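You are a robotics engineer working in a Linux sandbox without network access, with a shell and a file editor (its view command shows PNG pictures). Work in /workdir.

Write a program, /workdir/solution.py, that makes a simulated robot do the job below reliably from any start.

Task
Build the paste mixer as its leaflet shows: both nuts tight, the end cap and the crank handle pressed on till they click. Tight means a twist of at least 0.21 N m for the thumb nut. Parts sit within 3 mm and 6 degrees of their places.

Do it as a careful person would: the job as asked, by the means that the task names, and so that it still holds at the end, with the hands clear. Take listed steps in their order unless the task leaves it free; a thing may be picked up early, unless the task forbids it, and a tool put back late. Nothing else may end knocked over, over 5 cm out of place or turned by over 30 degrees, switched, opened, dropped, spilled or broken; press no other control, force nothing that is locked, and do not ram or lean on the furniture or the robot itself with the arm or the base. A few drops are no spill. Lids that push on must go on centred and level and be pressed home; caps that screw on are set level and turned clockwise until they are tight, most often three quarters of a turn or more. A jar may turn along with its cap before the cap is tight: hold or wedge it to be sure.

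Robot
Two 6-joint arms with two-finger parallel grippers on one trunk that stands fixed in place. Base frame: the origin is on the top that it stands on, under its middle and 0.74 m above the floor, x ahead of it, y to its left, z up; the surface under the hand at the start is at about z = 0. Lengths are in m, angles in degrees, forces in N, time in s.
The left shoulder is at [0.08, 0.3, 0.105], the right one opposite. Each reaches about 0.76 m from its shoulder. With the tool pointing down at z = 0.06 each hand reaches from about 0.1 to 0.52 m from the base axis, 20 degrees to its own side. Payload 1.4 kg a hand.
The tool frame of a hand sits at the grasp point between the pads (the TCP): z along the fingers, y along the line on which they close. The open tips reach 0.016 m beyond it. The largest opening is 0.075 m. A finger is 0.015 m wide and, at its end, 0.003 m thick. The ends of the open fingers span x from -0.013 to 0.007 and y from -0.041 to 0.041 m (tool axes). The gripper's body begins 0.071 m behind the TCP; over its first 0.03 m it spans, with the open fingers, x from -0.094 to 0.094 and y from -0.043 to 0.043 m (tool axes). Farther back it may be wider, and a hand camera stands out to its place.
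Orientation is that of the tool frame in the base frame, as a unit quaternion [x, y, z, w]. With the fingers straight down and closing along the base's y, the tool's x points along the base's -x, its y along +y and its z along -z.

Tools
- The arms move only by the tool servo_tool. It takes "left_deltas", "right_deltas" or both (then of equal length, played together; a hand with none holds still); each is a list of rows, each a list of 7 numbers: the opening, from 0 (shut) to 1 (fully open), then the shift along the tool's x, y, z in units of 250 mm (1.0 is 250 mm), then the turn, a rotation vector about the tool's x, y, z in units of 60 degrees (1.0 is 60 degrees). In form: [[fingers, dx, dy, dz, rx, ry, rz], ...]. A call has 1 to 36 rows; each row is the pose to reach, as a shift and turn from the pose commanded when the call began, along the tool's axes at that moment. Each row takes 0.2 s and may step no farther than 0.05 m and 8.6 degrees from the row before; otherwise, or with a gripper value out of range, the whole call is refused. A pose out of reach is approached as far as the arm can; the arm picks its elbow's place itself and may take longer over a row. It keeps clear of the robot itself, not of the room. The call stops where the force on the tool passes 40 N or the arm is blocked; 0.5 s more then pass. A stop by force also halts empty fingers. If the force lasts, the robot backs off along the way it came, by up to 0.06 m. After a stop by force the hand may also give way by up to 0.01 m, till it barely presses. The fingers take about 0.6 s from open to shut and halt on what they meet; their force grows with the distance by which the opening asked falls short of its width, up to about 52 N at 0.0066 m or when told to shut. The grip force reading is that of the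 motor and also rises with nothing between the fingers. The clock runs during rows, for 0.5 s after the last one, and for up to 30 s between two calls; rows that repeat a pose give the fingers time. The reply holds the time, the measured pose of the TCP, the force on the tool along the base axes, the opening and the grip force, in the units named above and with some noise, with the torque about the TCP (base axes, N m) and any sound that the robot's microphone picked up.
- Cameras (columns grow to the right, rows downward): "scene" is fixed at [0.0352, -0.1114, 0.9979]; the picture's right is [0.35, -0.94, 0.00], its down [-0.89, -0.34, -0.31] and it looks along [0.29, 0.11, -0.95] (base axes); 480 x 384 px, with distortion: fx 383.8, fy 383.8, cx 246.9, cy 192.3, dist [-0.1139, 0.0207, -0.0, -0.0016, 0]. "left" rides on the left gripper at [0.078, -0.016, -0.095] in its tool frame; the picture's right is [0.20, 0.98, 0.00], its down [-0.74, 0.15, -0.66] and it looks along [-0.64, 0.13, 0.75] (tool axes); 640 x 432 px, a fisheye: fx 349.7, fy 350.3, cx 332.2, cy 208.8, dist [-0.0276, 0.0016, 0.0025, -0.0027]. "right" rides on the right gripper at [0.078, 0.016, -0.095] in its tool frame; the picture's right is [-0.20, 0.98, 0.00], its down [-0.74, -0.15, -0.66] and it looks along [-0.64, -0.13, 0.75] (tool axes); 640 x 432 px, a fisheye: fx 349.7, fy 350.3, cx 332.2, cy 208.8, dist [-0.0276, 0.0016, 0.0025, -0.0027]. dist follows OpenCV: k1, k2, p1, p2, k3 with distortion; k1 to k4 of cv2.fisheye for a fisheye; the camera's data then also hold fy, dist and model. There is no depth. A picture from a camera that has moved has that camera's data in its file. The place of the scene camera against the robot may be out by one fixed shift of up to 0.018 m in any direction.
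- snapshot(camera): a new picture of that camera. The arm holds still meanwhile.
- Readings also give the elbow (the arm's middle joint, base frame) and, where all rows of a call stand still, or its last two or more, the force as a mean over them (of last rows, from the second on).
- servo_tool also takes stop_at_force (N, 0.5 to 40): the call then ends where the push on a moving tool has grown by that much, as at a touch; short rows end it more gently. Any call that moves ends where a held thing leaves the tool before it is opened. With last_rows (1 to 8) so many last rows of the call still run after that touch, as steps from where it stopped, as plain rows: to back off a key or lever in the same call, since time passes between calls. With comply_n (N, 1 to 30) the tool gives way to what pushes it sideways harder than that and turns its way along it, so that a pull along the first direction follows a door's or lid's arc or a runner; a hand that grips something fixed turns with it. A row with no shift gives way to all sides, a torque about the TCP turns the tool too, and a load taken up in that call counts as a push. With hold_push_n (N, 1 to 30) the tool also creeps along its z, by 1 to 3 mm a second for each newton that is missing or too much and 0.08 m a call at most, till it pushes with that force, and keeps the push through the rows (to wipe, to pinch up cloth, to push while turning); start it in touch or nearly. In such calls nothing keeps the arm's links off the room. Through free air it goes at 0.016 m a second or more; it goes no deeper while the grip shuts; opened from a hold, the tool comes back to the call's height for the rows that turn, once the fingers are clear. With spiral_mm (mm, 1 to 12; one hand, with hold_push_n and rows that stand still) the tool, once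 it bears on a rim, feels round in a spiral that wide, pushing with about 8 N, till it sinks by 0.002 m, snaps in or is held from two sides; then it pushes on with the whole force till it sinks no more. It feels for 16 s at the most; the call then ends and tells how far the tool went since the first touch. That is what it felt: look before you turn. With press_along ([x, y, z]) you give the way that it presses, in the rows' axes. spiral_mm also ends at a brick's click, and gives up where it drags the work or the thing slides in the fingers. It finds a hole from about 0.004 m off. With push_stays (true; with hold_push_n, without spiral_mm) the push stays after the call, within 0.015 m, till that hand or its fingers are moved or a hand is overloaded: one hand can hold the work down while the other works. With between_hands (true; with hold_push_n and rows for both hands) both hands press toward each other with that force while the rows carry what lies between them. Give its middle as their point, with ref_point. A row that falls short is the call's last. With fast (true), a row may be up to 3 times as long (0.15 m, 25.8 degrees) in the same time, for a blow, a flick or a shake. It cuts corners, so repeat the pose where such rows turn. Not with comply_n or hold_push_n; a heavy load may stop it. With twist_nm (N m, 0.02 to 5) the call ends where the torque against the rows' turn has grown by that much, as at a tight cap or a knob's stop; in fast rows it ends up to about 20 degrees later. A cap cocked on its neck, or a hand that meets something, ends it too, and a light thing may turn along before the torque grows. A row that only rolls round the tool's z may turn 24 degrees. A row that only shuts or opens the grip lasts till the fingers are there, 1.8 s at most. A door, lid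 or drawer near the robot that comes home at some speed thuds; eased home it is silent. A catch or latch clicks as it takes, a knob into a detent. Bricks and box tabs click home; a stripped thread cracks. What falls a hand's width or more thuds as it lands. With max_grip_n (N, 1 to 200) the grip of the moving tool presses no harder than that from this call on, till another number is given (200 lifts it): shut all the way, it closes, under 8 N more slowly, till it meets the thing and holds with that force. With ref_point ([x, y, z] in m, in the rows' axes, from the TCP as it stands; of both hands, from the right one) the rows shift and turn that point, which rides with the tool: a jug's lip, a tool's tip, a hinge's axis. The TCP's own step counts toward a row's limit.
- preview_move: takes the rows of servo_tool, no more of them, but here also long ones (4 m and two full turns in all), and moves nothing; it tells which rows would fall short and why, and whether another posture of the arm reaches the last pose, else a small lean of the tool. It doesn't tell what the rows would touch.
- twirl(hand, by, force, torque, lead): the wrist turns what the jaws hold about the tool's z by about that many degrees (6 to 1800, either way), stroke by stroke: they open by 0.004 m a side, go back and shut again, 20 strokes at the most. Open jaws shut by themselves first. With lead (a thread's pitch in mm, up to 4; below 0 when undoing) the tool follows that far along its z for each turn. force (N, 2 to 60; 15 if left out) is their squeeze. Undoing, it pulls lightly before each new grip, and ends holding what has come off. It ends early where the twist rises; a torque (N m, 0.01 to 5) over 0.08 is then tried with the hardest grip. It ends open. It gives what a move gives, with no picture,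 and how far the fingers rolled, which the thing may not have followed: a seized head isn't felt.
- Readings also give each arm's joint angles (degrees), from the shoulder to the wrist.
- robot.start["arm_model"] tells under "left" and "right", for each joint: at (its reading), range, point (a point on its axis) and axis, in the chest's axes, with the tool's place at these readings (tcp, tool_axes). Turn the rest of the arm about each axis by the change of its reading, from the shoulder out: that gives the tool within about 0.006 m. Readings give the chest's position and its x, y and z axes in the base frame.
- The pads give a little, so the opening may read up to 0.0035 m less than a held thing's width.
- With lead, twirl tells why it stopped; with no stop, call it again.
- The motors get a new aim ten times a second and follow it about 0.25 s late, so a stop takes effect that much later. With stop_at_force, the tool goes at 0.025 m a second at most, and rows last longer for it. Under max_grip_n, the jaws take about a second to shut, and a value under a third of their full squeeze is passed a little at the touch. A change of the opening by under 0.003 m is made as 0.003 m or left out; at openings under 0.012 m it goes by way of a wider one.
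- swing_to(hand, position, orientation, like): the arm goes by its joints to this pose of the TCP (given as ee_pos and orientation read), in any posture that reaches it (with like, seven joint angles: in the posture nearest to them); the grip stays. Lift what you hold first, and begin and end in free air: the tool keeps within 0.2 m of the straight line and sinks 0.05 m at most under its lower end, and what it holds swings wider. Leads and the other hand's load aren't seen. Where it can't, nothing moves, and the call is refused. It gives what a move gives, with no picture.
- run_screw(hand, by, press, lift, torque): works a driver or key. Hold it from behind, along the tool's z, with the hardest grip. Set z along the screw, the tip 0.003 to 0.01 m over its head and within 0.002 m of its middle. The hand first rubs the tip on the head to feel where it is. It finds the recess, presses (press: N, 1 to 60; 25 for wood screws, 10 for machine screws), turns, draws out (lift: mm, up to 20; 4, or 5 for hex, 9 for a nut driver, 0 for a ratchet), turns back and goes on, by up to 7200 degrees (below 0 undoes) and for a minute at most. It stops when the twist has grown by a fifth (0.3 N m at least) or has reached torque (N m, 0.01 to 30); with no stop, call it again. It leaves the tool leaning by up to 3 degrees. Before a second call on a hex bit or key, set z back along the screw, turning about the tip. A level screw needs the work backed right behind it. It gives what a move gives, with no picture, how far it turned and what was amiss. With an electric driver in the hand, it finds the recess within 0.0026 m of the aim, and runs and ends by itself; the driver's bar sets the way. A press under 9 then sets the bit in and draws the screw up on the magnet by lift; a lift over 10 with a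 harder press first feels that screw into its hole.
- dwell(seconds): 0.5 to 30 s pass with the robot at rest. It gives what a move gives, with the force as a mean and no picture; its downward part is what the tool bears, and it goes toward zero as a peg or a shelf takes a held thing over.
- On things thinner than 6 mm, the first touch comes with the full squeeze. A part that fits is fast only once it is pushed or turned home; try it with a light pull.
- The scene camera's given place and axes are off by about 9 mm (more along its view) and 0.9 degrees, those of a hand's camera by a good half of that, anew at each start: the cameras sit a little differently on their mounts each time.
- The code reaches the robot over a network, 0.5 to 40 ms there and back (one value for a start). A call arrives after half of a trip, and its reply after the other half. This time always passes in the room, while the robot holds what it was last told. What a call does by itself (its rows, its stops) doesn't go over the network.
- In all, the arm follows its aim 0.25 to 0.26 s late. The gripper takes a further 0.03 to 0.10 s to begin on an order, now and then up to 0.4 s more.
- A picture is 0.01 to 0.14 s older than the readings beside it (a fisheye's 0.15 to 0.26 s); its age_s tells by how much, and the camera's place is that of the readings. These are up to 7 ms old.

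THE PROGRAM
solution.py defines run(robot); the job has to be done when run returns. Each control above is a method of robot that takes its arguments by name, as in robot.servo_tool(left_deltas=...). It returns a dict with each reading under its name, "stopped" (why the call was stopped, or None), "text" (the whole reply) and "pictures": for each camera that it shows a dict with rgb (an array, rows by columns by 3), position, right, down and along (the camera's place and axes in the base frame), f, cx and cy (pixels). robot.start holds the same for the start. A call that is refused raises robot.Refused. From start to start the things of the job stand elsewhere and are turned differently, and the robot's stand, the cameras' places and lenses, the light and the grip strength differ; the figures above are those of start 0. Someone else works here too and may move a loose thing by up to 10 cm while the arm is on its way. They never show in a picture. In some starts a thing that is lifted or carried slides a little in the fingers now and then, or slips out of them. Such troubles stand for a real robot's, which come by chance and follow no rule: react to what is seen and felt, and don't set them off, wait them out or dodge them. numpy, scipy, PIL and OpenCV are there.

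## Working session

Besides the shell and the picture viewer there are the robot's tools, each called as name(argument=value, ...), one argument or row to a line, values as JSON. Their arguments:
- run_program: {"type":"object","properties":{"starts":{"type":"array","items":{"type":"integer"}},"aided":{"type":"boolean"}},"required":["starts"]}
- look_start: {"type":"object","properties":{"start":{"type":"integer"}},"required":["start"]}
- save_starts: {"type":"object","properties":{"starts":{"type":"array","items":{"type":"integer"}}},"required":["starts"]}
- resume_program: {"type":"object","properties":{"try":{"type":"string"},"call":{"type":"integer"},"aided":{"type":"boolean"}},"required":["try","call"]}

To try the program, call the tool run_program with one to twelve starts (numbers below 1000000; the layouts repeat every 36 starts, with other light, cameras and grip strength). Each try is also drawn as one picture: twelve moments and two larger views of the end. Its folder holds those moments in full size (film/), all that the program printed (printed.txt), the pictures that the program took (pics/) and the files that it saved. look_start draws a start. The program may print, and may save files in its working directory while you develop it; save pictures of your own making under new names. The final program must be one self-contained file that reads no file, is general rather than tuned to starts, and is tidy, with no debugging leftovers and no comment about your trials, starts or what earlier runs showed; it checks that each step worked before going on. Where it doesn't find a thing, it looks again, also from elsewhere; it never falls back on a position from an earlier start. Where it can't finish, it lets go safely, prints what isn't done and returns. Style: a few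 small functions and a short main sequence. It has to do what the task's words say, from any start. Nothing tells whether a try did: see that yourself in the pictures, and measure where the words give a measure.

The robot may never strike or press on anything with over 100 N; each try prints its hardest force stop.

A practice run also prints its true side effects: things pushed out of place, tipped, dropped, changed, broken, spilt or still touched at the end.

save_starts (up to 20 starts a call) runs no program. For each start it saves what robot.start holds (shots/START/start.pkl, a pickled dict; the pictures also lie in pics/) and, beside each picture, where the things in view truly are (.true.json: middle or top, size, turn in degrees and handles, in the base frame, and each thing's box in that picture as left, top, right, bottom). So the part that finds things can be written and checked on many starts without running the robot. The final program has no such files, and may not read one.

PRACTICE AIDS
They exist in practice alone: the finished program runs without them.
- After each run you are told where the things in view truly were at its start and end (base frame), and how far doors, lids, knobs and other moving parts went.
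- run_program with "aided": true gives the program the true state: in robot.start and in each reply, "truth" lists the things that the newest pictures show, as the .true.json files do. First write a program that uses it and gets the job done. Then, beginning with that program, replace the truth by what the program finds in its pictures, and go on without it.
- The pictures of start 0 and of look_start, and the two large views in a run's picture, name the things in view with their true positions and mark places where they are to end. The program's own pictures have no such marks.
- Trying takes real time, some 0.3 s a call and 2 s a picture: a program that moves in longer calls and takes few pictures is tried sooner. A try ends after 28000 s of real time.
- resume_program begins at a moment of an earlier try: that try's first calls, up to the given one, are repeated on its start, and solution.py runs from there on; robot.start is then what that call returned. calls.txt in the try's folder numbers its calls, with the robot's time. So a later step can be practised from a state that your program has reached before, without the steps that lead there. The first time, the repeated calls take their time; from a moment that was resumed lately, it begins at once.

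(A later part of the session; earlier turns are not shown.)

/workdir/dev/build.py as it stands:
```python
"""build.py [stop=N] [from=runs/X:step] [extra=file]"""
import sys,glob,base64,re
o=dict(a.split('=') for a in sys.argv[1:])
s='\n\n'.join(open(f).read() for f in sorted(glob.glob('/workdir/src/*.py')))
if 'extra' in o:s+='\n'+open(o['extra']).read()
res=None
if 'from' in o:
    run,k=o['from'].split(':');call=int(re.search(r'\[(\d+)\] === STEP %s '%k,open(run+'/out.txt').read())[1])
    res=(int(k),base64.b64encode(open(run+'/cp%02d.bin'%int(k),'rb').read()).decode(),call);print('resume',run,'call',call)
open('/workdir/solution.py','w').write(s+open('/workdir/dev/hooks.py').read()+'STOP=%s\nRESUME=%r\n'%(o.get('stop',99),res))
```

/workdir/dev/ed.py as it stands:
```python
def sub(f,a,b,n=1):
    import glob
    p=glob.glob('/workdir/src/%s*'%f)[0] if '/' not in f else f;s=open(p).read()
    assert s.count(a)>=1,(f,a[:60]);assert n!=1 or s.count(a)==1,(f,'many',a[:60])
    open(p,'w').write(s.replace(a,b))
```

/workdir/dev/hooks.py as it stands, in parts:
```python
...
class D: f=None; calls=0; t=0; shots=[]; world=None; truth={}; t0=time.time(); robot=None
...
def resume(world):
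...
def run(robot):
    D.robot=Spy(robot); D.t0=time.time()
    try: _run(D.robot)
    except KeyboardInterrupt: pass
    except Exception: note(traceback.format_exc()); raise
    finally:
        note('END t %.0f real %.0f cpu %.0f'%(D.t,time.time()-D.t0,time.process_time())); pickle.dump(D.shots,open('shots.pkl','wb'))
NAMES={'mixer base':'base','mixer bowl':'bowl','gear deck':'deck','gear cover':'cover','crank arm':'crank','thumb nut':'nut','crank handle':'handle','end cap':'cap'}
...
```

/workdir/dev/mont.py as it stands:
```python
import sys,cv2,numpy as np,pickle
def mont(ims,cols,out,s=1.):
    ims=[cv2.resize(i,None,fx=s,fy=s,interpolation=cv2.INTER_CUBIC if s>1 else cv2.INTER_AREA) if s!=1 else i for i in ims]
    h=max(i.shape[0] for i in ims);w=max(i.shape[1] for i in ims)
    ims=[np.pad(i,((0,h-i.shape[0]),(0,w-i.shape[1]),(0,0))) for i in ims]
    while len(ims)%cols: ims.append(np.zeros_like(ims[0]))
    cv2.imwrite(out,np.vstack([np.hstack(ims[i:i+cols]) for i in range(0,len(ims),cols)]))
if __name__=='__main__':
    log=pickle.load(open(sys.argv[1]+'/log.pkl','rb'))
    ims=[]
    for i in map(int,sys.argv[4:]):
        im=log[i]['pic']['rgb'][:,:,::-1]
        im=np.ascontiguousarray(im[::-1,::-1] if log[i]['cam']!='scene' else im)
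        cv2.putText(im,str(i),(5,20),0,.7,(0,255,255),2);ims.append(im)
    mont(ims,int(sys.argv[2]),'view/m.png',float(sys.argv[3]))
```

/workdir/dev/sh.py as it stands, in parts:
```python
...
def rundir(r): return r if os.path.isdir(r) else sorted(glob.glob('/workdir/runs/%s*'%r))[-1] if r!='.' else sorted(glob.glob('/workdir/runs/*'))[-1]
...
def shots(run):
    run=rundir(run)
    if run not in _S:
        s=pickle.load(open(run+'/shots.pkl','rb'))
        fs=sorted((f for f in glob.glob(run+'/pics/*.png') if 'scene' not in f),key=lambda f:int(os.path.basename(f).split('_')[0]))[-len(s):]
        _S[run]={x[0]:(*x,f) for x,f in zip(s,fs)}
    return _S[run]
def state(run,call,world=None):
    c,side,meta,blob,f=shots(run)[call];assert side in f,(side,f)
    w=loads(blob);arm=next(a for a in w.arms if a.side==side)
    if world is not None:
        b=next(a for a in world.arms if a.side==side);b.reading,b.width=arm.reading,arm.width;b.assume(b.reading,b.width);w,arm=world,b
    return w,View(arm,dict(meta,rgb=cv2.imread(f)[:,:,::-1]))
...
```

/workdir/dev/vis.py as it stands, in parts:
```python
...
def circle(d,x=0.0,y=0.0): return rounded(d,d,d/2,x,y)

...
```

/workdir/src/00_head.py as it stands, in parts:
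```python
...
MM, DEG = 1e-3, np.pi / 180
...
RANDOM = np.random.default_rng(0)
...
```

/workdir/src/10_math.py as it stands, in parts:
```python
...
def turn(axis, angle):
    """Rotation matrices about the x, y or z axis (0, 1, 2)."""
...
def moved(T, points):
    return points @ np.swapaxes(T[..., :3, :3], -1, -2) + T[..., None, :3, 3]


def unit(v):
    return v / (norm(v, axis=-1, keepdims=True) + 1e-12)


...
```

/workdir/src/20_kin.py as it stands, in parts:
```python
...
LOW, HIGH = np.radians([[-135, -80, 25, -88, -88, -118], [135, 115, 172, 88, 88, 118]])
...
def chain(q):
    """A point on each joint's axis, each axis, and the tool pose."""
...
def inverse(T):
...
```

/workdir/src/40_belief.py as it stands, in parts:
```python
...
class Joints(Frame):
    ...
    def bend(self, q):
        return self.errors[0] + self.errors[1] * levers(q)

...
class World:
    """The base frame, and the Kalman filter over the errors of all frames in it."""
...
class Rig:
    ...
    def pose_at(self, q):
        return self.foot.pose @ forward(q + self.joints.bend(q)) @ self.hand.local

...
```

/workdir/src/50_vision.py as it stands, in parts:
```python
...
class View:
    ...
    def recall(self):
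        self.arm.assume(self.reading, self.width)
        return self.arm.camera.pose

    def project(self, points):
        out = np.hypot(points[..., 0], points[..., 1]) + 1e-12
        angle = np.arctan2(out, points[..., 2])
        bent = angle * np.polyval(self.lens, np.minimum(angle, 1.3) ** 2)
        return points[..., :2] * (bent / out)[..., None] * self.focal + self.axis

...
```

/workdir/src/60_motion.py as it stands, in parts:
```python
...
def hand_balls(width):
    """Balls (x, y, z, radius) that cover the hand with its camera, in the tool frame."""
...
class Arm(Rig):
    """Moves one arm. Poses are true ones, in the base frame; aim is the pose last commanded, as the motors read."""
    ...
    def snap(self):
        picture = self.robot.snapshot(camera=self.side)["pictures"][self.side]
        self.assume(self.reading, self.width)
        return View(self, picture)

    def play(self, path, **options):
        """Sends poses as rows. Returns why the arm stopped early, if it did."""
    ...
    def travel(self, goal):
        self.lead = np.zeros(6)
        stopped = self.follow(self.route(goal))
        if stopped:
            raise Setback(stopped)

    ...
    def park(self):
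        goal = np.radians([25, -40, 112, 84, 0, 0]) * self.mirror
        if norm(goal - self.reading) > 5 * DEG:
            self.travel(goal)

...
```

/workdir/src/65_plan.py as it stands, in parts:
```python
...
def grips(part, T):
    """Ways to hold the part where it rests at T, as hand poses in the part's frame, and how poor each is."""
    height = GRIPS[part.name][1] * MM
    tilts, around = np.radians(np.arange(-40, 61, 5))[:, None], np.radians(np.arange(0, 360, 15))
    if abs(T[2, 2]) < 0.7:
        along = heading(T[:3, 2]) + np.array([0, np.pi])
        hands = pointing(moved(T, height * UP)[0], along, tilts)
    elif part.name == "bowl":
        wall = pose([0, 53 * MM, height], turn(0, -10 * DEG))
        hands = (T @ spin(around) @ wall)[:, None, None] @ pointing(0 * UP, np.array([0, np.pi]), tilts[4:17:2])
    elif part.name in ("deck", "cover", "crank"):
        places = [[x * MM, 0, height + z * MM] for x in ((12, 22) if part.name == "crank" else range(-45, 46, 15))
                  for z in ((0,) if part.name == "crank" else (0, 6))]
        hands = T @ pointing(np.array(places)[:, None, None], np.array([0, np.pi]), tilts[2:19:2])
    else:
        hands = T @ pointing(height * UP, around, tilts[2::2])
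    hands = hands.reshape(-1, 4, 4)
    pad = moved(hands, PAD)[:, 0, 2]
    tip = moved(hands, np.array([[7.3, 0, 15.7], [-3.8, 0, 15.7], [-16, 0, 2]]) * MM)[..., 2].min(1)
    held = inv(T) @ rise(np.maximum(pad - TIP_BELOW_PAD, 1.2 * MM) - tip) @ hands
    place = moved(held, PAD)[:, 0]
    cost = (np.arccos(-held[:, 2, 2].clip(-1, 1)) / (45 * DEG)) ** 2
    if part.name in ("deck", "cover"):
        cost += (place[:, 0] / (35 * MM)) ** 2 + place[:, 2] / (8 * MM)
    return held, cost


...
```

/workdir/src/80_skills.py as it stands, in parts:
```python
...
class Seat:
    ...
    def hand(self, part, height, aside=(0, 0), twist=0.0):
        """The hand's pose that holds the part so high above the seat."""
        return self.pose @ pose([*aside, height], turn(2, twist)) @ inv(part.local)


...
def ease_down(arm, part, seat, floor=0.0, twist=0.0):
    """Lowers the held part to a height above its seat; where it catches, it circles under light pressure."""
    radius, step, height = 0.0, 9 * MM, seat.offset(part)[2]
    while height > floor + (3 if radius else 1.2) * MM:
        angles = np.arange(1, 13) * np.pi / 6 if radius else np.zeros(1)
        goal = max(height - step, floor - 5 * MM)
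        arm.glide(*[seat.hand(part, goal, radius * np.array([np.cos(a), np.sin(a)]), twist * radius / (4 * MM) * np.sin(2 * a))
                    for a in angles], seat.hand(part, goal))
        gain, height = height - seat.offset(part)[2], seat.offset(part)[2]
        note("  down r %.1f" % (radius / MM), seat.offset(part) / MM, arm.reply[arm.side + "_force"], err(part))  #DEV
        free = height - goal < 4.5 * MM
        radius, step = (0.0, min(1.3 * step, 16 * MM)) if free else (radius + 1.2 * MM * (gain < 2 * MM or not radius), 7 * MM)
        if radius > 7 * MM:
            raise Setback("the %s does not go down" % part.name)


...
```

resume_program(
  try="008_start8",
  call=187,
  aided=true,
)

```text
start 8: the program ran to its end; ended at 244 s after 35 calls; force stops 0; side effects: mx bowl is still touched; picture: runs/011_start8/film.png
truly, at the start (base frame, m): mixer base middle [0.355, 0.03, 0.066], turned -90.0 degrees; mixer bowl middle [0.224, 0.305, 0.024], turned 85.0 degrees; gear deck middle [0.39, 0.315, 0.025], turned -93.0 degrees; gear cover middle [0.471, 0.31, 0.015], turned -93.0 degrees; long sleeve middle [0.46, 0.154, 0.028], turned -96.0 degrees; short sleeve middle [0.218, 0.095, 0.015], turned -10.0 degrees; beater middle [0.372, -0.212, 0.013], turned 158.0 degrees; small gear middle [0.329, -0.364, 0.01], turned 64.0 degrees; long sleeve middle [0.232, -0.036, 0.028], turned 10.0 degrees; short sleeve middle [0.362, -0.298, 0.015], turned 57.0 degrees; beater middle [0.117, -0.129, 0.013], turned 93.0 degrees; small gear middle [0.561, -0.223, 0.01], turned 59.0 degrees; bush middle [0.223, 0.199, 0.004], turned -11.0 degrees; drive gear middle [0.214, -0.406, 0.035], turned -122.0 degrees; crank arm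 middle [0.166, -0.053, 0.015], turned 8.0 degrees; thumb nut middle [0.496, -0.005, 0.007], turned -20.0 degrees
truly, at the end (base frame, m): mixer base middle [0.355, 0.03, 0.066], turned -90.0 degrees; mixer bowl middle [0.357, 0.027, 0.041], turned -52.0 degrees; gear deck middle [0.39, 0.315, 0.025], turned -93.0 degrees; gear cover middle [0.471, 0.31, 0.015], turned -93.0 degrees; long sleeve middle [0.355, 0.134, 0.044], turned -96.0 degrees; short sleeve middle [0.218, 0.095, 0.015], turned -10.0 degrees; beater middle [0.372, -0.212, 0.013], turned 158.0 degrees; small gear middle [0.329, -0.364, 0.01], turned 64.0 degrees; long sleeve middle [0.355, -0.074, 0.044], turned -19.0 degrees; short sleeve middle [0.362, -0.298, 0.015], turned 57.0 degrees; beater middle [0.117, -0.129, 0.013], turned 93.0 degrees; small gear middle [0.561, -0.223, 0.01], turned 59.0 degrees; bush middle [0.223, 0.199, 0.004], turned -11.0 degrees; drive gear middle [0.214, -0.406, 0.035], turned -122.0 degrees; crank arm middle [0.166, -0.053, 0.015], turned 8.0 degrees; thumb nut middle [0.496, -0.005, 0.007], turned -20.0 degrees
```

```bash
cd /workdir && cat $(ls -d runs/* | tail -1)/out.txt | cut -c1-170
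```

```text
[187] === STEP 2 bowl t 0 real 0 cpu 0
[187] plan bowl left cost 0.4 2 tilt 10
[197] gripped bowl width 5.0 off [-0.2 1.3 -1.1 -0.1 0. 0.1] | err [ 0.9 -5.1 -1.8] tilt 0/2
[199] held 0.56 [-0.9 -1.6 0. 0.9 -0.6 5.6] w 4.6 | err [-1.6 -2.5 1.7] tilt 1/5
[202] held 0.68 [-0. -0.1 0.1 0.2 -0.4 0. ] w 4.6 | err [-0.9 -0.8 1.9] tilt 1/5
[208] held 0.65 [-0. -0. 0.1 0. -0.2 -0. ] w 4.6 | err [-0.1 -1.1 2.3] tilt 0/5
[216] down r 0.0 [-0.5 0.3 5.2] [3.3, -6.1, 0.6] | err [-1.2 -0.5 2.4] tilt 0/5
[217] down r 0.0 [-2.2 4.1 3.9] [1.7, -4.1, 4.2] | err [-0.8 -0. 2.1] tilt 1/3
[218] down r 1.2 [-1.8 3.3 3.7] [-0.4, 0.1, 0.8] | err [-0.1 -0.9 2. ] tilt 1/3
[219] down r 2.4 [-1.4 3.6 3.6] [0.2, 0.5, 0.3] | err [ 0.3 -1. 1.9] tilt 1/3
[220] down r 3.6 [-1.6 2.9 3.7] [-0.9, 1.0, 0.5] | err [-0.3 -0.3 1.9] tilt 1/3
[221] down r 4.8 [-1.4 2.6 3.6] [-2.0, 0.6, -0.6] | err [-1.4 0.4 1.9] tilt 1/3
[222] down r 6.0 [-0.3 3.5 3.8] [-2.6, 1.8, -0.1] | err [-1. 0.2 2.1] tilt 1/3
[222] SETBACK the bowl does not go down
[222] END t 244 real 56 cpu 2
```

```bash
cd /workdir && cat >> dev/hooks.py <<'E'
D.plays=[]
_play=Arm.play
def _p(s,path,**o):
    r=_play(s,path,**o);D.plays.append((D.calls,s.side,inverse(s.aim),s.reading,np.r_[s.reply[s.side+'_force'],s.reply[s.side+'_moment']],r,s.reply['text']));return r
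Arm.play=_p
E
python3 - <<'E'
import sys;sys.path.insert(0,'/workdir/dev')
from ed import sub
sub('dev/hooks.py',"pickle.dump(D.shots,open('shots.pkl','wb'))","pickle.dump(D.shots,open('shots.pkl','wb')); pickle.dump(D.plays,open('plays.pkl','wb'))")
sub('65','turn(0, -10 * DEG)','turn(0, -14 * DEG)')
sub('80','(3 if radius else 1.2) * MM:','(2.3 * MM + 0.5 * radius if radius else 1.2 * MM):')
E
python3 dev/build.py from=runs/008_start8:2
```

```text
resume runs/008_start8 call 187
```

resume_program(
  try="008_start8",
  call=187,
  aided=true,
)

```text
start 8: the program ran to its end; ended at 417 s after 227 calls; force stops 0; side effects: none; picture: runs/012_start8/film.png
truly, at the start (base frame, m): mixer base middle [0.355, 0.03, 0.066], turned -90.0 degrees; mixer bowl middle [0.224, 0.305, 0.024], turned 85.0 degrees; gear deck middle [0.39, 0.315, 0.025], turned -93.0 degrees; gear cover middle [0.471, 0.31, 0.015], turned -93.0 degrees; long sleeve middle [0.46, 0.154, 0.028], turned -96.0 degrees; short sleeve middle [0.218, 0.095, 0.015], turned -10.0 degrees; beater middle [0.372, -0.212, 0.013], turned 158.0 degrees; small gear middle [0.329, -0.364, 0.01], turned 64.0 degrees; long sleeve middle [0.232, -0.036, 0.028], turned 10.0 degrees; short sleeve middle [0.362, -0.298, 0.015], turned 57.0 degrees; beater middle [0.117, -0.129, 0.013], turned 93.0 degrees; small gear middle [0.561, -0.223, 0.01], turned 59.0 degrees; bush middle [0.223, 0.199, 0.004], turned -11.0 degrees; drive gear middle [0.214, -0.406, 0.035], turned -122.0 degrees; crank arm middle [0.166, -0.053, 0.015], turned 8.0 degrees; thumb nut middle [0.496, -0.005, 0.007], turned -20.0 degrees
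truly, at the end (base frame, m): mixer base middle [0.355, 0.03, 0.066], turned -90.0 degrees; mixer bowl middle [0.356, 0.027, 0.04], turned -52.0 degrees; gear deck middle [0.355, 0.03, 0.085], turned -90.0 degrees; gear cover middle [0.471, 0.31, 0.015], turned -93.0 degrees; long sleeve middle [0.355, 0.134, 0.044], turned -96.0 degrees; short sleeve middle [0.218, 0.095, 0.015], turned -10.0 degrees; beater middle [0.355, 0.048, 0.064], turned 135.0 degrees; small gear middle [0.329, -0.364, 0.01], turned 64.0 degrees; long sleeve middle [0.355, -0.074, 0.044], turned -19.0 degrees; short sleeve middle [0.362, -0.298, 0.015], turned 57.0 degrees; beater middle [0.117, -0.129, 0.013], turned 93.0 degrees; small gear middle [0.561, -0.223, 0.01], turned 59.0 degrees; drive gear middle [0.355, -0.031, 0.121], turned 23.0 degrees; crank arm middle [0.166, -0.053, 0.015], turned 8.0 degrees; thumb nut middle [0.496, -0.005, 0.007], turned -20.0 degrees; thumb nut middle [0.099, -0.076, 0.007], turned 81.0 degrees
```

```bash
cd /workdir && cat $(ls -d runs/* | tail -1)/out.txt | cut -c1-170
```

```text
[187] === STEP 2 bowl t 0 real 0 cpu 0
[187] plan bowl left cost 0.5 2 tilt 14
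[197] gripped bowl width 4.6 off [ 1. 1.5 -0.4 -0.3 0.1 0.1] | err [ 1.2 -5.4 -1.8] tilt 0/3
[199] held 0.58 [-0.7 0.2 -0.1 -0.2 0.7 5.2] w 4.6 | err [-1.6 -2.5 0. ] tilt 2/3
[202] held 0.70 [-0.1 -0. 0.1 0. -0.2 0.1] w 4.6 | err [ 0.3 -0.2 -0.4] tilt 1/2
[209] held 0.60 [-0. -0. 0. 0. -0.1 0.1] w 4.6 | err [-0.8 0.5 0.3] tilt 0/2
[213] down r 0.0 [ 0.1 -0.6 4.6] [-0.3, -0.1, -0.8] | err [-0.4 0.5 0.9] tilt 0/2
[214] down r 0.0 [0.4 3.8 1. ] [-1.0, 0.0, 0.4] | err [-0.3 0.1 0.2] tilt 1/1
[215] held 0.60 [ 0. -0. -0. -0.1 -0.1 0. ] w 4.6 | err [-0.3 -0. 0.1] tilt 1/1
[219] FITTED bowl 0.56 [ 0.9 2.9 1.3 2.3 0.1 -0.1] | err [-0.9 -0.2 0.6] tilt 2/0
[219] === STEP 3 deck t 229 real 38 cpu 2
[219] plan deck left cost 3.1 2 tilt 20
[229] gripped deck width 53.3 off [ 0.3 0.2 -0.7 -0.3 0.2 0.1] | err [-1.9 0.1 1.4] tilt 0/0 dyaw -0
[231] held 0.89 [ 0.1 0.4 -0.1 0.4 0. 0. ] w 53.3 | err [-2.3 0. 2.6] tilt 1/1 dyaw 0
[234] held 0.95 [-0. -0. 0.1 -0. -0. 0. ] w 53.3 | err [-1.3 -0.4 1.3] tilt 1/1 dyaw -0
[240] held 0.95 [ 0. 0. 0. 0. -0. 0.] w 53.3 | err [-1. -0.9 1.6] tilt 0/1 dyaw 0
[242] down r 0.0 [-0.6 -0.5 52.1] [2.2, -1.9, -1.5] | err [-0.5 -0.5 2.1] tilt 0/1 dyaw 0
[243] down r 0.0 [-0.6 -0.6 39.6] [1.4, -1.1, -1.2] | err [-0.6 -0.5 1.6] tilt 0/1 dyaw 0
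[244] down r 0.0 [-0.4 -0.3 24.6] [0.6, -1.0, -1.5] | err [-0.4 -0.2 1.6] tilt 0/1 dyaw 0
[245] down r 0.0 [-0.5 -0.1 7.9] [1.8, -1.2, -0.8] | err [-0.5 -0. 1.9] tilt 0/1 dyaw 0
[246] down r 0.0 [-0.8 0.6 1.2] [2.6, -2.1, 4.1] | err [-0.8 0.6 1.2] tilt 0/0 dyaw 0
[247] held 0.91 [ 0.1 -0. -0.1 0. -0.1 -0. ] w 53.3 | err [-1.1 0.1 1.7] tilt 0/0 dyaw 0
[251] FITTED deck 0.93 [-1.6 -0.6 2. 0.5 -0.2 0.2] | err [-1.7 -0.7 2. ] tilt 1/0 dyaw 0
[251] === STEP 4 bush t 256 real 70 cpu 3
[251] plan bush right cost 1.1 2 tilt 20
[263] gripped bush width 16.8 off [-0.6 0.2 -1. -0.1 -0.1 0.1] | err [-1.6 0.2 0. ] tilt 0/0
[265] held 0.83 [-0.2 -0.1 -0.3 0.2 -1.5 -0.1] w 16.8 | err [-1.1 0.6 0.4] tilt 2/0
[268] held 0.74 [ 0.2 0. -0.2 0.1 -0.5 -0. ] w 16.8 | err [-0.4 0.8 -0.5] tilt 0/2
[273] held 0.69 [ 0.1 0. -0.1 -0. -0.3 -0. ] w 16.8 | err [-0.9 0.4 -0.4] tilt 1/2
[279] down r 0.0 [ 0.7 1.1 15.4] [4.3, 3.9, 2.0] | err [-0.4 0. -0.4] tilt 0/2
[280] down r 0.0 [0. 1.7 6.8] [0.1, -0.2, -0.2] | err [-1.3 -0.3 -1. ] tilt 0/2
[281] down r 0.0 [ 0.4 1.8 -0.7] [1.5, 1.4, 1.1] | err [-1.3 0.1 -0.5] tilt 0/1
[282] held 0.54 [ 0.1 0. -0.1 -0. -0.1 0. ] w 16.8 | err [-0.9 0.3 -0.5] tilt 1/1
[286] FITTED bush 0.36 [ 0.4 1.6 -0.6 0.3 -0. -0.1] | err [-1.1 0. -0.4] tilt 1/0
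[286] === STEP 5 beater t 289 real 109 cpu 4
[286] plan beater right cost 5.7 stop 5 tilt 88
[296] gripped beater width 6.9 off [ 0.1 0.3 -0.7 -0.1 0.1 -0. ] | err [ 3. -0.4 -0.5] tilt 83/83 dyaw 0
[298] held 0.77 [-0.1 -0. -0.1 -0.2 -1.3 -0.2] w 6.9 | err [ 2.7 -0.6 -1. ] tilt 82/84 dyaw 5
[300] held 0.81 [ 0. -0. -0.1 -0.1 -0.4 -0. ] w 6.9 | err [ 0.7 -1.1 -1.1] tilt 83/85 dyaw 5
[305] plan beater right cost 2.0 2 tilt 58
[315] gripped beater width 7.3 off [-0.3 -0.3 -0.2 0.1 -0.1 0.1] | err [ 0.1 -2. -1.3] tilt 83/86 dyaw 0
[317] held 0.92 [ 0.3 -0.6 -0.2 0.1 1.4 -0.2] w 7.1 | err [ 0.5 -2.8 0.1] tilt 84/86 dyaw 0
[320] held 0.88 [ 0.1 0.1 -0.1 -0. 0.3 -0. ] w 7.1 | err [-2.2 0.7 -0.8] tilt 1/3 dyaw -1
[326] held 0.91 [ 0.1 0. -0. -0.1 0.3 0. ] w 7.1 | err [-2.3 0.8 -1.5] tilt 0/2 dyaw 0
[332] down r 0.0 [ 0.2 -0.3 50.6] [-0.5, 0.5, 0.3] | err [-1.4 1.8 -0.8] tilt 0/1 dyaw -1
[333] down r 0.0 [ 1. -0.4 41.9] [-0.5, 0.2, -0.6] | err [-0.7 2.2 -1.4] tilt 1/1 dyaw -1
[334] down r 0.0 [ 1.4 0.3 31.4] [0.2, -0.7, 1.3] | err [-1.4 0.9 -0.9] tilt 1/1 dyaw 0
[335] down r 1.2 [ 1.4 -0.6 25.5] [1.7, 2.9, 0.6] | err [-0.9 1.7 -0.8] tilt 1/1 dyaw 0
[336] down r 0.0 [-0.6 0.1 17.7] [0.2, -0.3, 0.8] | err [-1.2 1.9 -1.6] tilt 0/1 dyaw 0
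[337] down r 0.0 [-1.2 0.6 6.3] [-0.1, -0.1, 1.2] | err [-2.1 1.2 -1. ] tilt 0/1 dyaw 0
[338] down r 0.0 [ 4.6 -0.3 5. ] [-0.7, -1.8, 3.6] | err [-1.8 1.3 -1.4] tilt 2/0 dyaw 0
[339] down r 1.2 [ 4.5 -0.2 5.1] [-1.4, -0.4, 0.8] | err [-1.8 1.1 -1.3] tilt 2/0 dyaw 0
[340] down r 2.4 [2.9 0.1 0.6] [0.6, 0.3, 0.4] | err [-1.2 1.2 -0.8] tilt 1/1 dyaw 1
[341] held 0.90 [ 0. -0. -0.1 0.1 -0. -0. ] w 6.9 | err [-0.5 1. -0.9] tilt 1/1 dyaw 1
[345] FITTED beater 0.91 [ 1. -0.1 -0.6 -0. -1. 0.3] | err [-0.8 -0.1 -1.9] tilt 1/0 dyaw 0
[345] === STEP 6 beater t 350 real 196 cpu 6
[345] plan beater right cost 1.7 2 tilt 49
[360] gripped beater width 0.0 off [ 5.8 3.6 -16.3 -2. -3.8 -1.5] | err [ 1.8 -6.5 -0. ] tilt 84/83 dyaw -0
[362] held 0.02 [ 0. -0. 0. 0. 0. 0.] w 0.0 | err [ 5. -9.6 29.8] tilt 85/83 dyaw -7
[365] held 0.11 [-0. 0. -0. 0. 0. 0.] w 0.0 | err [37.7 -0.1 63. ] tilt 1/0 dyaw 0
[369] held 0.06 [-0. 0. -0. 0. 0. 0.] w 0.0 | err [36.3 -0.4 58.9] tilt 0/0 dyaw 0
[377] down r 0.0 [ 0.1 0.1 51.3] [0.5, -1.3, 0.0] | err [36.2 -0.4 49.9] tilt 0/0 dyaw 0
[378] down r 0.0 [ 0.3 -0.4 41.5] [-0.4, -1.2, 1.9] | err [36.4 0.1 40.1] tilt 0/0 dyaw 0
[379] down r 0.0 [ 0.5 0.4 28. ] [-0.3, 0.4, 0.4] | err [35.7 -0.4 26.6] tilt 0/0 dyaw 0
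[380] down r 0.0 [ 1. -0.1 14.6] [-0.4, 0.1, -0.5] | err [35.8 0.4 13.2] tilt 0/0 dyaw 0
[381] down r 0.0 [0.7 0.6 1.2] [-0.3, 1.1, 1.4] | err [35.5 -0.3 -0.2] tilt 0/0 dyaw 0
[382] held 0.07 [ 0. 0. -0.1 -0. 0. 0. ] w 0.0 | err [36.1 -0. -0.2] tilt 0/0 dyaw -0
[386] FITTED beater 0.29 [-0.9 -0.4 0.3 -0.1 0.1 -0.1] | err [37. -0.6 -1. ] tilt 0/0 dyaw 0
[386] === STEP 7 drive gear t 387 real 244 cpu 8
[386] plan drive gear right cost 0.9 2 tilt 20
[395] gripped drive gear width 17.0 off [-0.6 0.2 0.1 -0.1 0.3 -0.1] | err [ 4.3 -1.3 -0.5] tilt 0/0 dyaw -22
[397] held 0.84 [ 0. -0.2 -0.5 -0.2 -0. 0. ] w 17.0 | err [ 3.9 -1.4 -0.1] tilt 0/0 dyaw -23
[400] held 0.82 [ 0.2 0. -0.3 -0. -0.1 0.1] w 17.0 | err [ 0. -0.2 -0.3] tilt 0/0 dyaw -22
[405] held 0.79 [ 0.1 0.1 -0.2 0.1 -0.1 0. ] w 17.0 | err [ 0.1 -0.5 -0.1] tilt 0/0 dyaw -23
[408] down r 0.0 [-0.2 0.1 5.3] [2.0, 1.5, 0.5] | err [ 0.1 -0.2 -0.6] tilt 0/0 dyaw -23
[409] down r 0.0 [-0.2 -0. -0.8] [3.0, 1.8, 3.5] | err [ 0.1 -0.3 -0.7] tilt 1/0 dyaw -23
[410] held 0.79 [ 0.1 0. -0.1 -0. -0. -0. ] w 17.0 | err [ 0. -0.3 -0.5] tilt 1/0 dyaw -23
[414] FITTED drive gear 0.85 [-0.1 0.2 -0.5 -0.5 0.4 0.1] | err [ 0.4 -0.5 -0.4] tilt 1/0 dyaw -23
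[414] END t 417 real 279 cpu 9
```

```bash
cd /workdir && cat > /tmp/a.py <<'E'
import sys;sys.path.insert(0,'/workdir/dev')
from sh import *
np.set_printoptions(precision=1)
P=pickle.load(open(rundir('012')+'/plays.pkl','rb'))
for c,s,a,q,F,r,t in P:
    if 346<=c<=361:print(c,s,q/DEG,(a-q)/DEG,F[:3])
E=[];Tq=[]
for c,s,a,q,F,r,t in P:
    pts,ax,T=chain(q);J=np.c_[np.cross(ax,T[:3,3]-pts),ax];E.append(a-q);Tq.append(-J@F)
E,Tq=np.array(E),np.array(Tq)
for j in range(6):print(j,'K %.1f corr %.2f  sd err %.2f deg, max %.2f'%(np.polyfit(E[:,j],Tq[:,j],1)[0],np.corrcoef(E[:,j],Tq[:,j])[0,1],E[:,j].std()/DEG,abs(E[:,j]).max()/DEG))
E
python3 /tmp/a.py;  python3 dev/sh.py 012 3 300 359 397 414
```

```text
346 right [ 37.2  20.  110.2  83.1 -17.4  31. ] [-0.1  0.7  0.  -0.   0.   0.3] [-0.7  0.4  1.6]
347 right [ 37.2  20.1 110.5  82.8 -17.3  31.1] [-0.1  1.2  0.2 -0.7 -0.1  0.1] [0.4 1.3 2.3]
349 right [ 37.3  19.5 113.   78.7 -17.5  31.1] [-0.3  3.8  0.7 -1.7  0.   0.3] [-2.1 -2.1  7.3]
351 right [ 37.3  19.2 114.3  76.1 -17.5  31.2] [-0.1  5.1  0.9 -1.4 -0.1  0.3] [-3.8 -2.8  8.9]
352 right [ 37.2  19.8 114.2  76.1 -17.5  31.4] [-0.1  6.   1.3 -2.2 -0.2  0.2] [-6.1 -2.9 11.6]
353 right [ 37.1  19.8 114.8  75.1 -17.7  31.4] [ 0.   6.   1.2 -1.9 -0.1  0.2] [-5.7 -3.3 11.6]
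354 right [ 37.1  19.7 114.9  74.9 -17.7  31.4] [ 0.   6.1  1.2 -1.8 -0.   0.3] [-5.1 -2.6 11.7]
355 right [ 37.3  19.7 114.9  74.9 -17.7  31.5] [-0.1  6.1  1.3 -1.8 -0.   0.2] [-6.4 -3.8 12.4]
356 right [ 37.2  19.7 115.   74.9 -17.6  31.5] [-0.1  6.1  1.4 -1.7 -0.1  0.2] [-5.8 -3.5 12.2]
357 right [ 37.3  19.6 115.   74.9 -17.6  31.5] [-0.1  6.2  1.5 -1.7 -0.1  0.1] [-5.6 -3.  12.2]
358 right [ 37.3  19.7 114.9  74.9 -17.6  31.5] [-0.2  6.4  1.7 -2.1 -0.1  0.1] [-7.  -3.3 12.2]
360 right [ 37.3  19.7 115.   74.9 -17.6  31.5] [-0.2  6.4  1.7 -2.2 -0.1  0.1] [-6.9 -5.  12.8]
361 right [ 36.9  17.2 111.9  81.9 -17.7  31.2] [ 0.2  0.  -0.4  0.2  0.   0.5] [ 2.9  2.2 -0.6]
0 K 20.6 corr 0.21  sd err 0.15 deg, max 0.42
1 K 14.3 corr 0.57  sd err 1.39 deg, max 6.40
2 K -10.4 corr -0.09  sd err 0.49 deg, max 1.75
3 K 60.2 corr 0.57  sd err 0.53 deg, max 2.21
4 K 2.1 corr 0.07  sd err 0.33 deg, max 1.18
5 K 2.2 corr 0.12  sd err 0.22 deg, max 0.71
```

View /workdir/view/m.png

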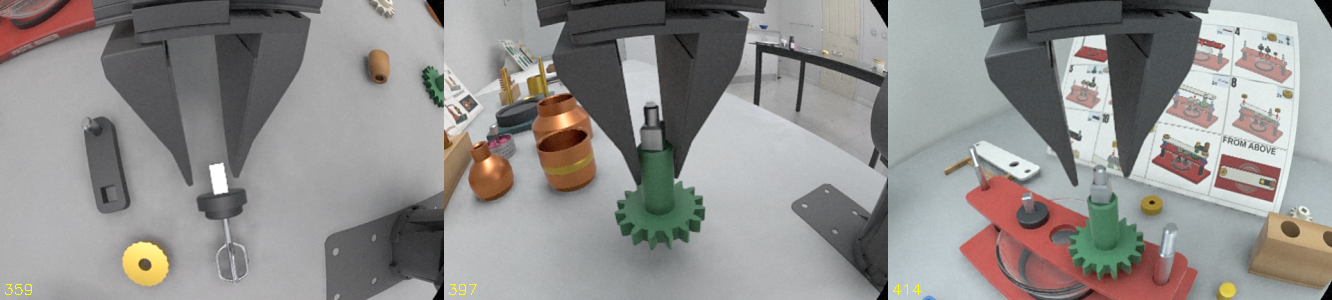

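```bash
cd /workdir && ls runs/012_start8/film; python3 -c "
import cv2,glob
for f in sorted(glob.glob('runs/012_start8/film/*'))[:1]+['runs/012_start8/film.png']:print(cv2.imread(f).shape)"
```

```text
00_199s.png
01_211s.png
02_234s.png
03_247s.png
04_260s.png
05_275s.png
06_308s.png
07_324s.png
08_343s.png
09_361s.png
10_406s.png
11_417s.png
(400, 640, 3)
(1000, 1280, 3)
```

View /workdir/runs/012_start8/film.png

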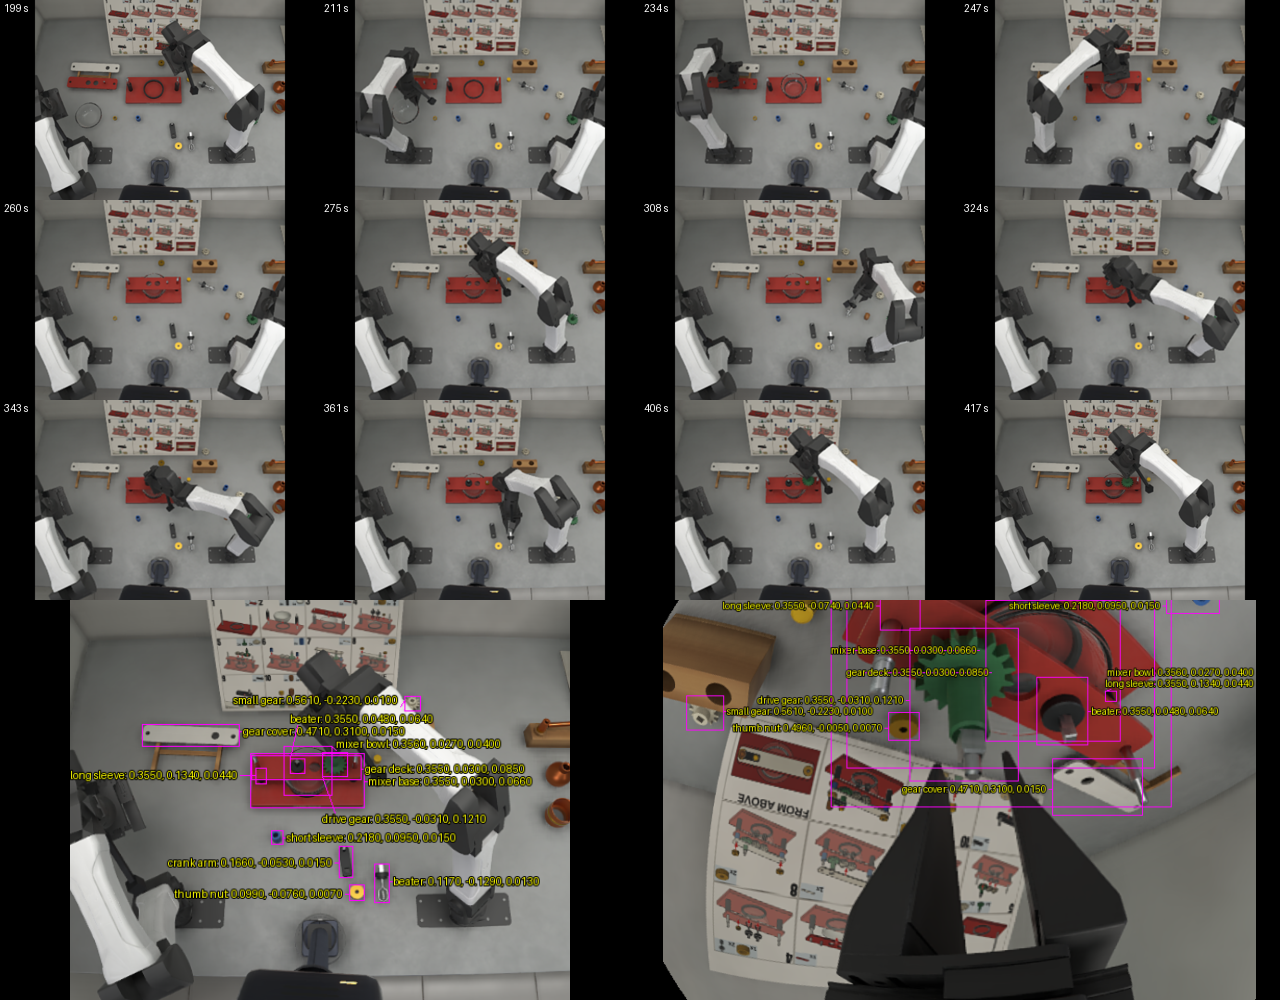

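```bash
cd /workdir && cat > /tmp/x.py <<'E'
def run(robot):
    world=World();[Arm(world,robot,s) for s in('left','right')];resume(world);L,R=world.arms
    R.park();L.opening=.04;R.opening=.075
    q=np.radians([-10,10,90,80,0,0]);L.travel(q)
    c=moved(L.hand.pose,np.array([-.03,0,-.15]))[0];want=c+turn(2,-100*DEG)[:,0]*.36
    Q=RANDOM.uniform(LOW+.1,HIGH-.1,(200000,6));C=R.pose_at(Q)@R.camera.local
    d=unit(moved(inv(C),c)[:,0]);cost=norm(C[:,:3,3]-want,axis=1)/.03+norm(d-unit(np.array([0,-.15,1])),axis=1)/.08
    R.travel(Q[cost.argmin()]);R.play(R.aim[None]);R.snap()
    for q in([-10,10,90,80,0,90],[-10,20,80,80,70,0],[-10,0,100,20,0,-90],[-10,10,90,80,-60,90]):
        L.travel(np.radians(q));L.play(L.aim[None]);R.snap()
E
python3 dev/build.py from=runs/008_start8:2 extra=/tmp/x.py
```

```text
resume runs/008_start8 call 187
```

resume_program(
  try="008_start8",
  call=187,
  aided=true,
)

```text
start 8: the program crashed; ended at 204 s after 2 calls; force stops 0; side effects: none; picture: runs/013_start8/film.png
truly, at the start (base frame, m): mixer base middle [0.355, 0.03, 0.066], turned -90.0 degrees; mixer bowl middle [0.224, 0.305, 0.024], turned 85.0 degrees; gear deck middle [0.39, 0.315, 0.025], turned -93.0 degrees; gear cover middle [0.471, 0.31, 0.015], turned -93.0 degrees; long sleeve middle [0.46, 0.154, 0.028], turned -96.0 degrees; short sleeve middle [0.218, 0.095, 0.015], turned -10.0 degrees; beater middle [0.372, -0.212, 0.013], turned 158.0 degrees; small gear middle [0.329, -0.364, 0.01], turned 64.0 degrees; long sleeve middle [0.232, -0.036, 0.028], turned 10.0 degrees; short sleeve middle [0.362, -0.298, 0.015], turned 57.0 degrees; beater middle [0.117, -0.129, 0.013], turned 93.0 degrees; small gear middle [0.561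, -0.223, 0.01], turned 59.0 degrees; bush middle [0.223, 0.199, 0.004], turned -11.0 degrees; drive gear middle [0.214, -0.406, 0.035], turned -122.0 degrees; crank arm middle [0.166, -0.053, 0.015], turned 8.0 degrees; thumb nut middle [0.496, -0.005, 0.007], turned -20.0 degrees
truly, at the end (base frame, m): mixer base middle [0.355, 0.03, 0.066], turned -90.0 degrees; mixer bowl middle [0.224, 0.305, 0.024], turned 85.0 degrees; gear deck middle [0.39, 0.315, 0.025], turned -93.0 degrees; gear cover middle [0.471, 0.31, 0.015], turned -93.0 degrees; long sleeve middle [0.355, 0.134, 0.044], turned -96.0 degrees; short sleeve middle [0.218, 0.095, 0.015], turned -10.0 degrees; beater middle [0.372, -0.212, 0.013], turned 158.0 degrees; small gear middle [0.329, -0.364, 0.01], turned 64.0 degrees; long sleeve middle [0.355, -0.074, 0.044], turned -19.0 degrees; short sleeve middle [0.362, -0.298, 0.015], turned 57.0 degrees; beater middle [0.117, -0.129, 0.013], turned 93.0 degrees; small gear middle [0.561, -0.223, 0.01], turned 59.0 degrees; bush middle [0.223, 0.199, 0.004], turned -11.0 degrees; drive gear middle [0.214, -0.406, 0.035], turned -122.0 degrees; crank arm middle [0.166, -0.053, 0.015], turned 8.0 degrees; thumb nut middle [0.496, -0.005, 0.007], turned -20.0 degrees
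Traceback (most recent call last):
  File "solution.py", line 1393, in run
    try: _run(D.robot)
         ~~~~^^^^^^^^^
  File "solution.py", line 1326, in run
    d=unit(moved(inv(C),c)[:,0]);cost=norm(C[:,:3,3]-want,axis=1)/.03+norm(d-unit(np.array([0,-.15,1])),axis=1)/.08
           ~~~~~^^^^^^^^^^
  File "solution.py", line 61, in moved
    return points @ np.swapaxes(T[..., :3, :3], -1, -2) + T[..., None, :3, 3]
           ~~~~~~~~~~~~~~~~~~~~~~~~~~~~~~~~~~~~~~~~~~~~~^~~~~~~~~~~~~~~~~~~~~
numpy._core._exceptions._ArrayMemoryError: Unable to allocate 894. GiB for an array with shape (200000, 200000, 3) and data type float64
```

```bash
cd /workdir && cat > dev/balls.py <<'E'
import sys;sys.path.insert(0,'/workdir/dev')
from sh import *
ims=[]
for c in list(shots('013'))[:4]:
    w,v=state('013',c);L=w.arms[0];C=inv(v.recall());im=np.ascontiguousarray(np.uint8(255*np.clip(v.rgb/200,0,1)**.6)[:,:,::-1])
    B=hand_balls(L.width);B=np.c_[moved(L.hand.pose,B[:,:3]),B[:,3]]
    if 'wrist_balls' in globals():X=wrist_balls(L.reading+L.joints.bend(L.reading));B=np.vstack([B,np.c_[moved(L.foot.pose,X[:,:3]),X[:,3]]])
    P=moved(C,B[:,:3])
    for p,r in zip(P,B[:,3]):
        if r>.012:cv2.circle(im,tuple(np.int32(v.project(p))),int(r/norm(p)*350),(0,255,0),1)
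    J=np.int32(v.project(moved(C@L.foot.pose,chain(L.reading+L.joints.bend(L.reading))[0])));cv2.polylines(im,[J],False,(0,0,255),1)
    ims.append(im[::-1,::-1])
mont(ims,2,'view/m.png')
E
python3 dev/balls.py
```

```text
Traceback (most recent call last):
  File "/workdir/dev/balls.py", line 13, in <module>
    mont(ims,2,'view/m.png')
    ~~~~^^^^^^^^^^^^^^^^^^^^
  File "/workdir/dev/mont.py", line 4, in mont
    h=max(i.shape[0] for i in ims);w=max(i.shape[1] for i in ims)
ValueError: max() iterable argument is empty
```

View /workdir/view/m.png

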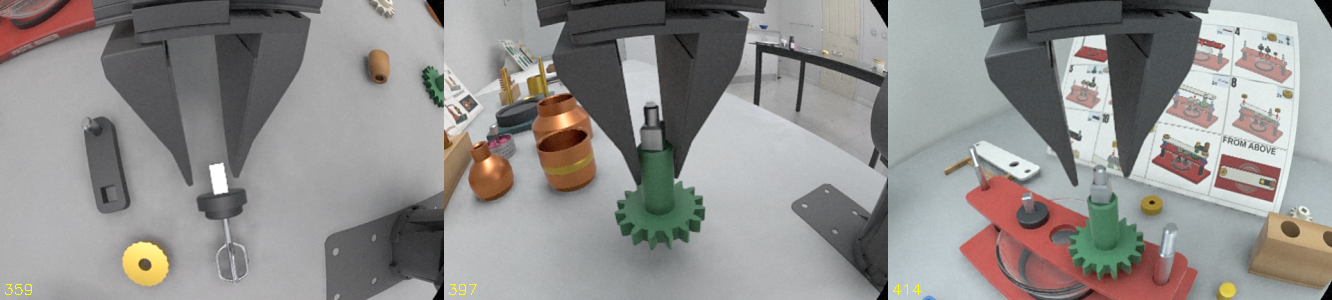

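```bash
cd /workdir && sed -i 's/    return points @ np.swapaxes/    return np.atleast_2d(points) @ np.swapaxes/' src/10_math.py && sed -i "s/'013'/'014'/g" dev/balls.py && rm view/m.png; python3 dev/build.py from=runs/008_start8:2 extra=/tmp/x.py
```

```text
resume runs/008_start8 call 187
```

resume_program(
  try="008_start8",
  call=187,
  aided=true,
)

```text
start 8: the program ran to its end; ended at 236 s after 18 calls; force stops 0; side effects: none; picture: runs/014_start8/film.png
truly, at the start (base frame, m): mixer base middle [0.355, 0.03, 0.066], turned -90.0 degrees; mixer bowl middle [0.224, 0.305, 0.024], turned 85.0 degrees; gear deck middle [0.39, 0.315, 0.025], turned -93.0 degrees; gear cover middle [0.471, 0.31, 0.015], turned -93.0 degrees; long sleeve middle [0.46, 0.154, 0.028], turned -96.0 degrees; short sleeve middle [0.218, 0.095, 0.015], turned -10.0 degrees; beater middle [0.372, -0.212, 0.013], turned 158.0 degrees; small gear middle [0.329, -0.364, 0.01], turned 64.0 degrees; long sleeve middle [0.232, -0.036, 0.028], turned 10.0 degrees; short sleeve middle [0.362, -0.298, 0.015], turned 57.0 degrees; beater middle [0.117, -0.129, 0.013], turned 93.0 degrees; small gear middle [0.561, -0.223, 0.01], turned 59.0 degrees; bush middle [0.223, 0.199, 0.004], turned -11.0 degrees; drive gear middle [0.214, -0.406, 0.035], turned -122.0 degrees; crank arm middle [0.166, -0.053, 0.015], turned 8.0 degrees; thumb nut middle [0.496, -0.005, 0.007], turned -20.0 degrees
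truly, at the end (base frame, m): mixer base middle [0.355, 0.03, 0.066], turned -90.0 degrees; mixer bowl middle [0.224, 0.305, 0.024], turned 85.0 degrees; gear deck middle [0.39, 0.315, 0.025], turned -93.0 degrees; gear cover middle [0.471, 0.31, 0.015], turned -93.0 degrees; long sleeve middle [0.355, 0.134, 0.044], turned -96.0 degrees; short sleeve middle [0.218, 0.095, 0.015], turned -10.0 degrees; beater middle [0.372, -0.212, 0.013], turned 158.0 degrees; small gear middle [0.329, -0.364, 0.01], turned 64.0 degrees; long sleeve middle [0.355, -0.074, 0.044], turned -19.0 degrees; short sleeve middle [0.362, -0.298, 0.015], turned 57.0 degrees; beater middle [0.117, -0.129, 0.013], turned 93.0 degrees; small gear middle [0.561, -0.223, 0.01], turned 59.0 degrees; bush middle [0.223, 0.199, 0.004], turned -11.0 degrees; drive gear middle [0.214, -0.406, 0.035], turned -122.0 degrees; crank arm middle [0.166, -0.053, 0.015], turned 8.0 degrees; thumb nut middle [0.496, -0.005, 0.007], turned -20.0 degrees
```

```bash
cd /workdir && python3 dev/balls.py
```

```text
(no output)
```

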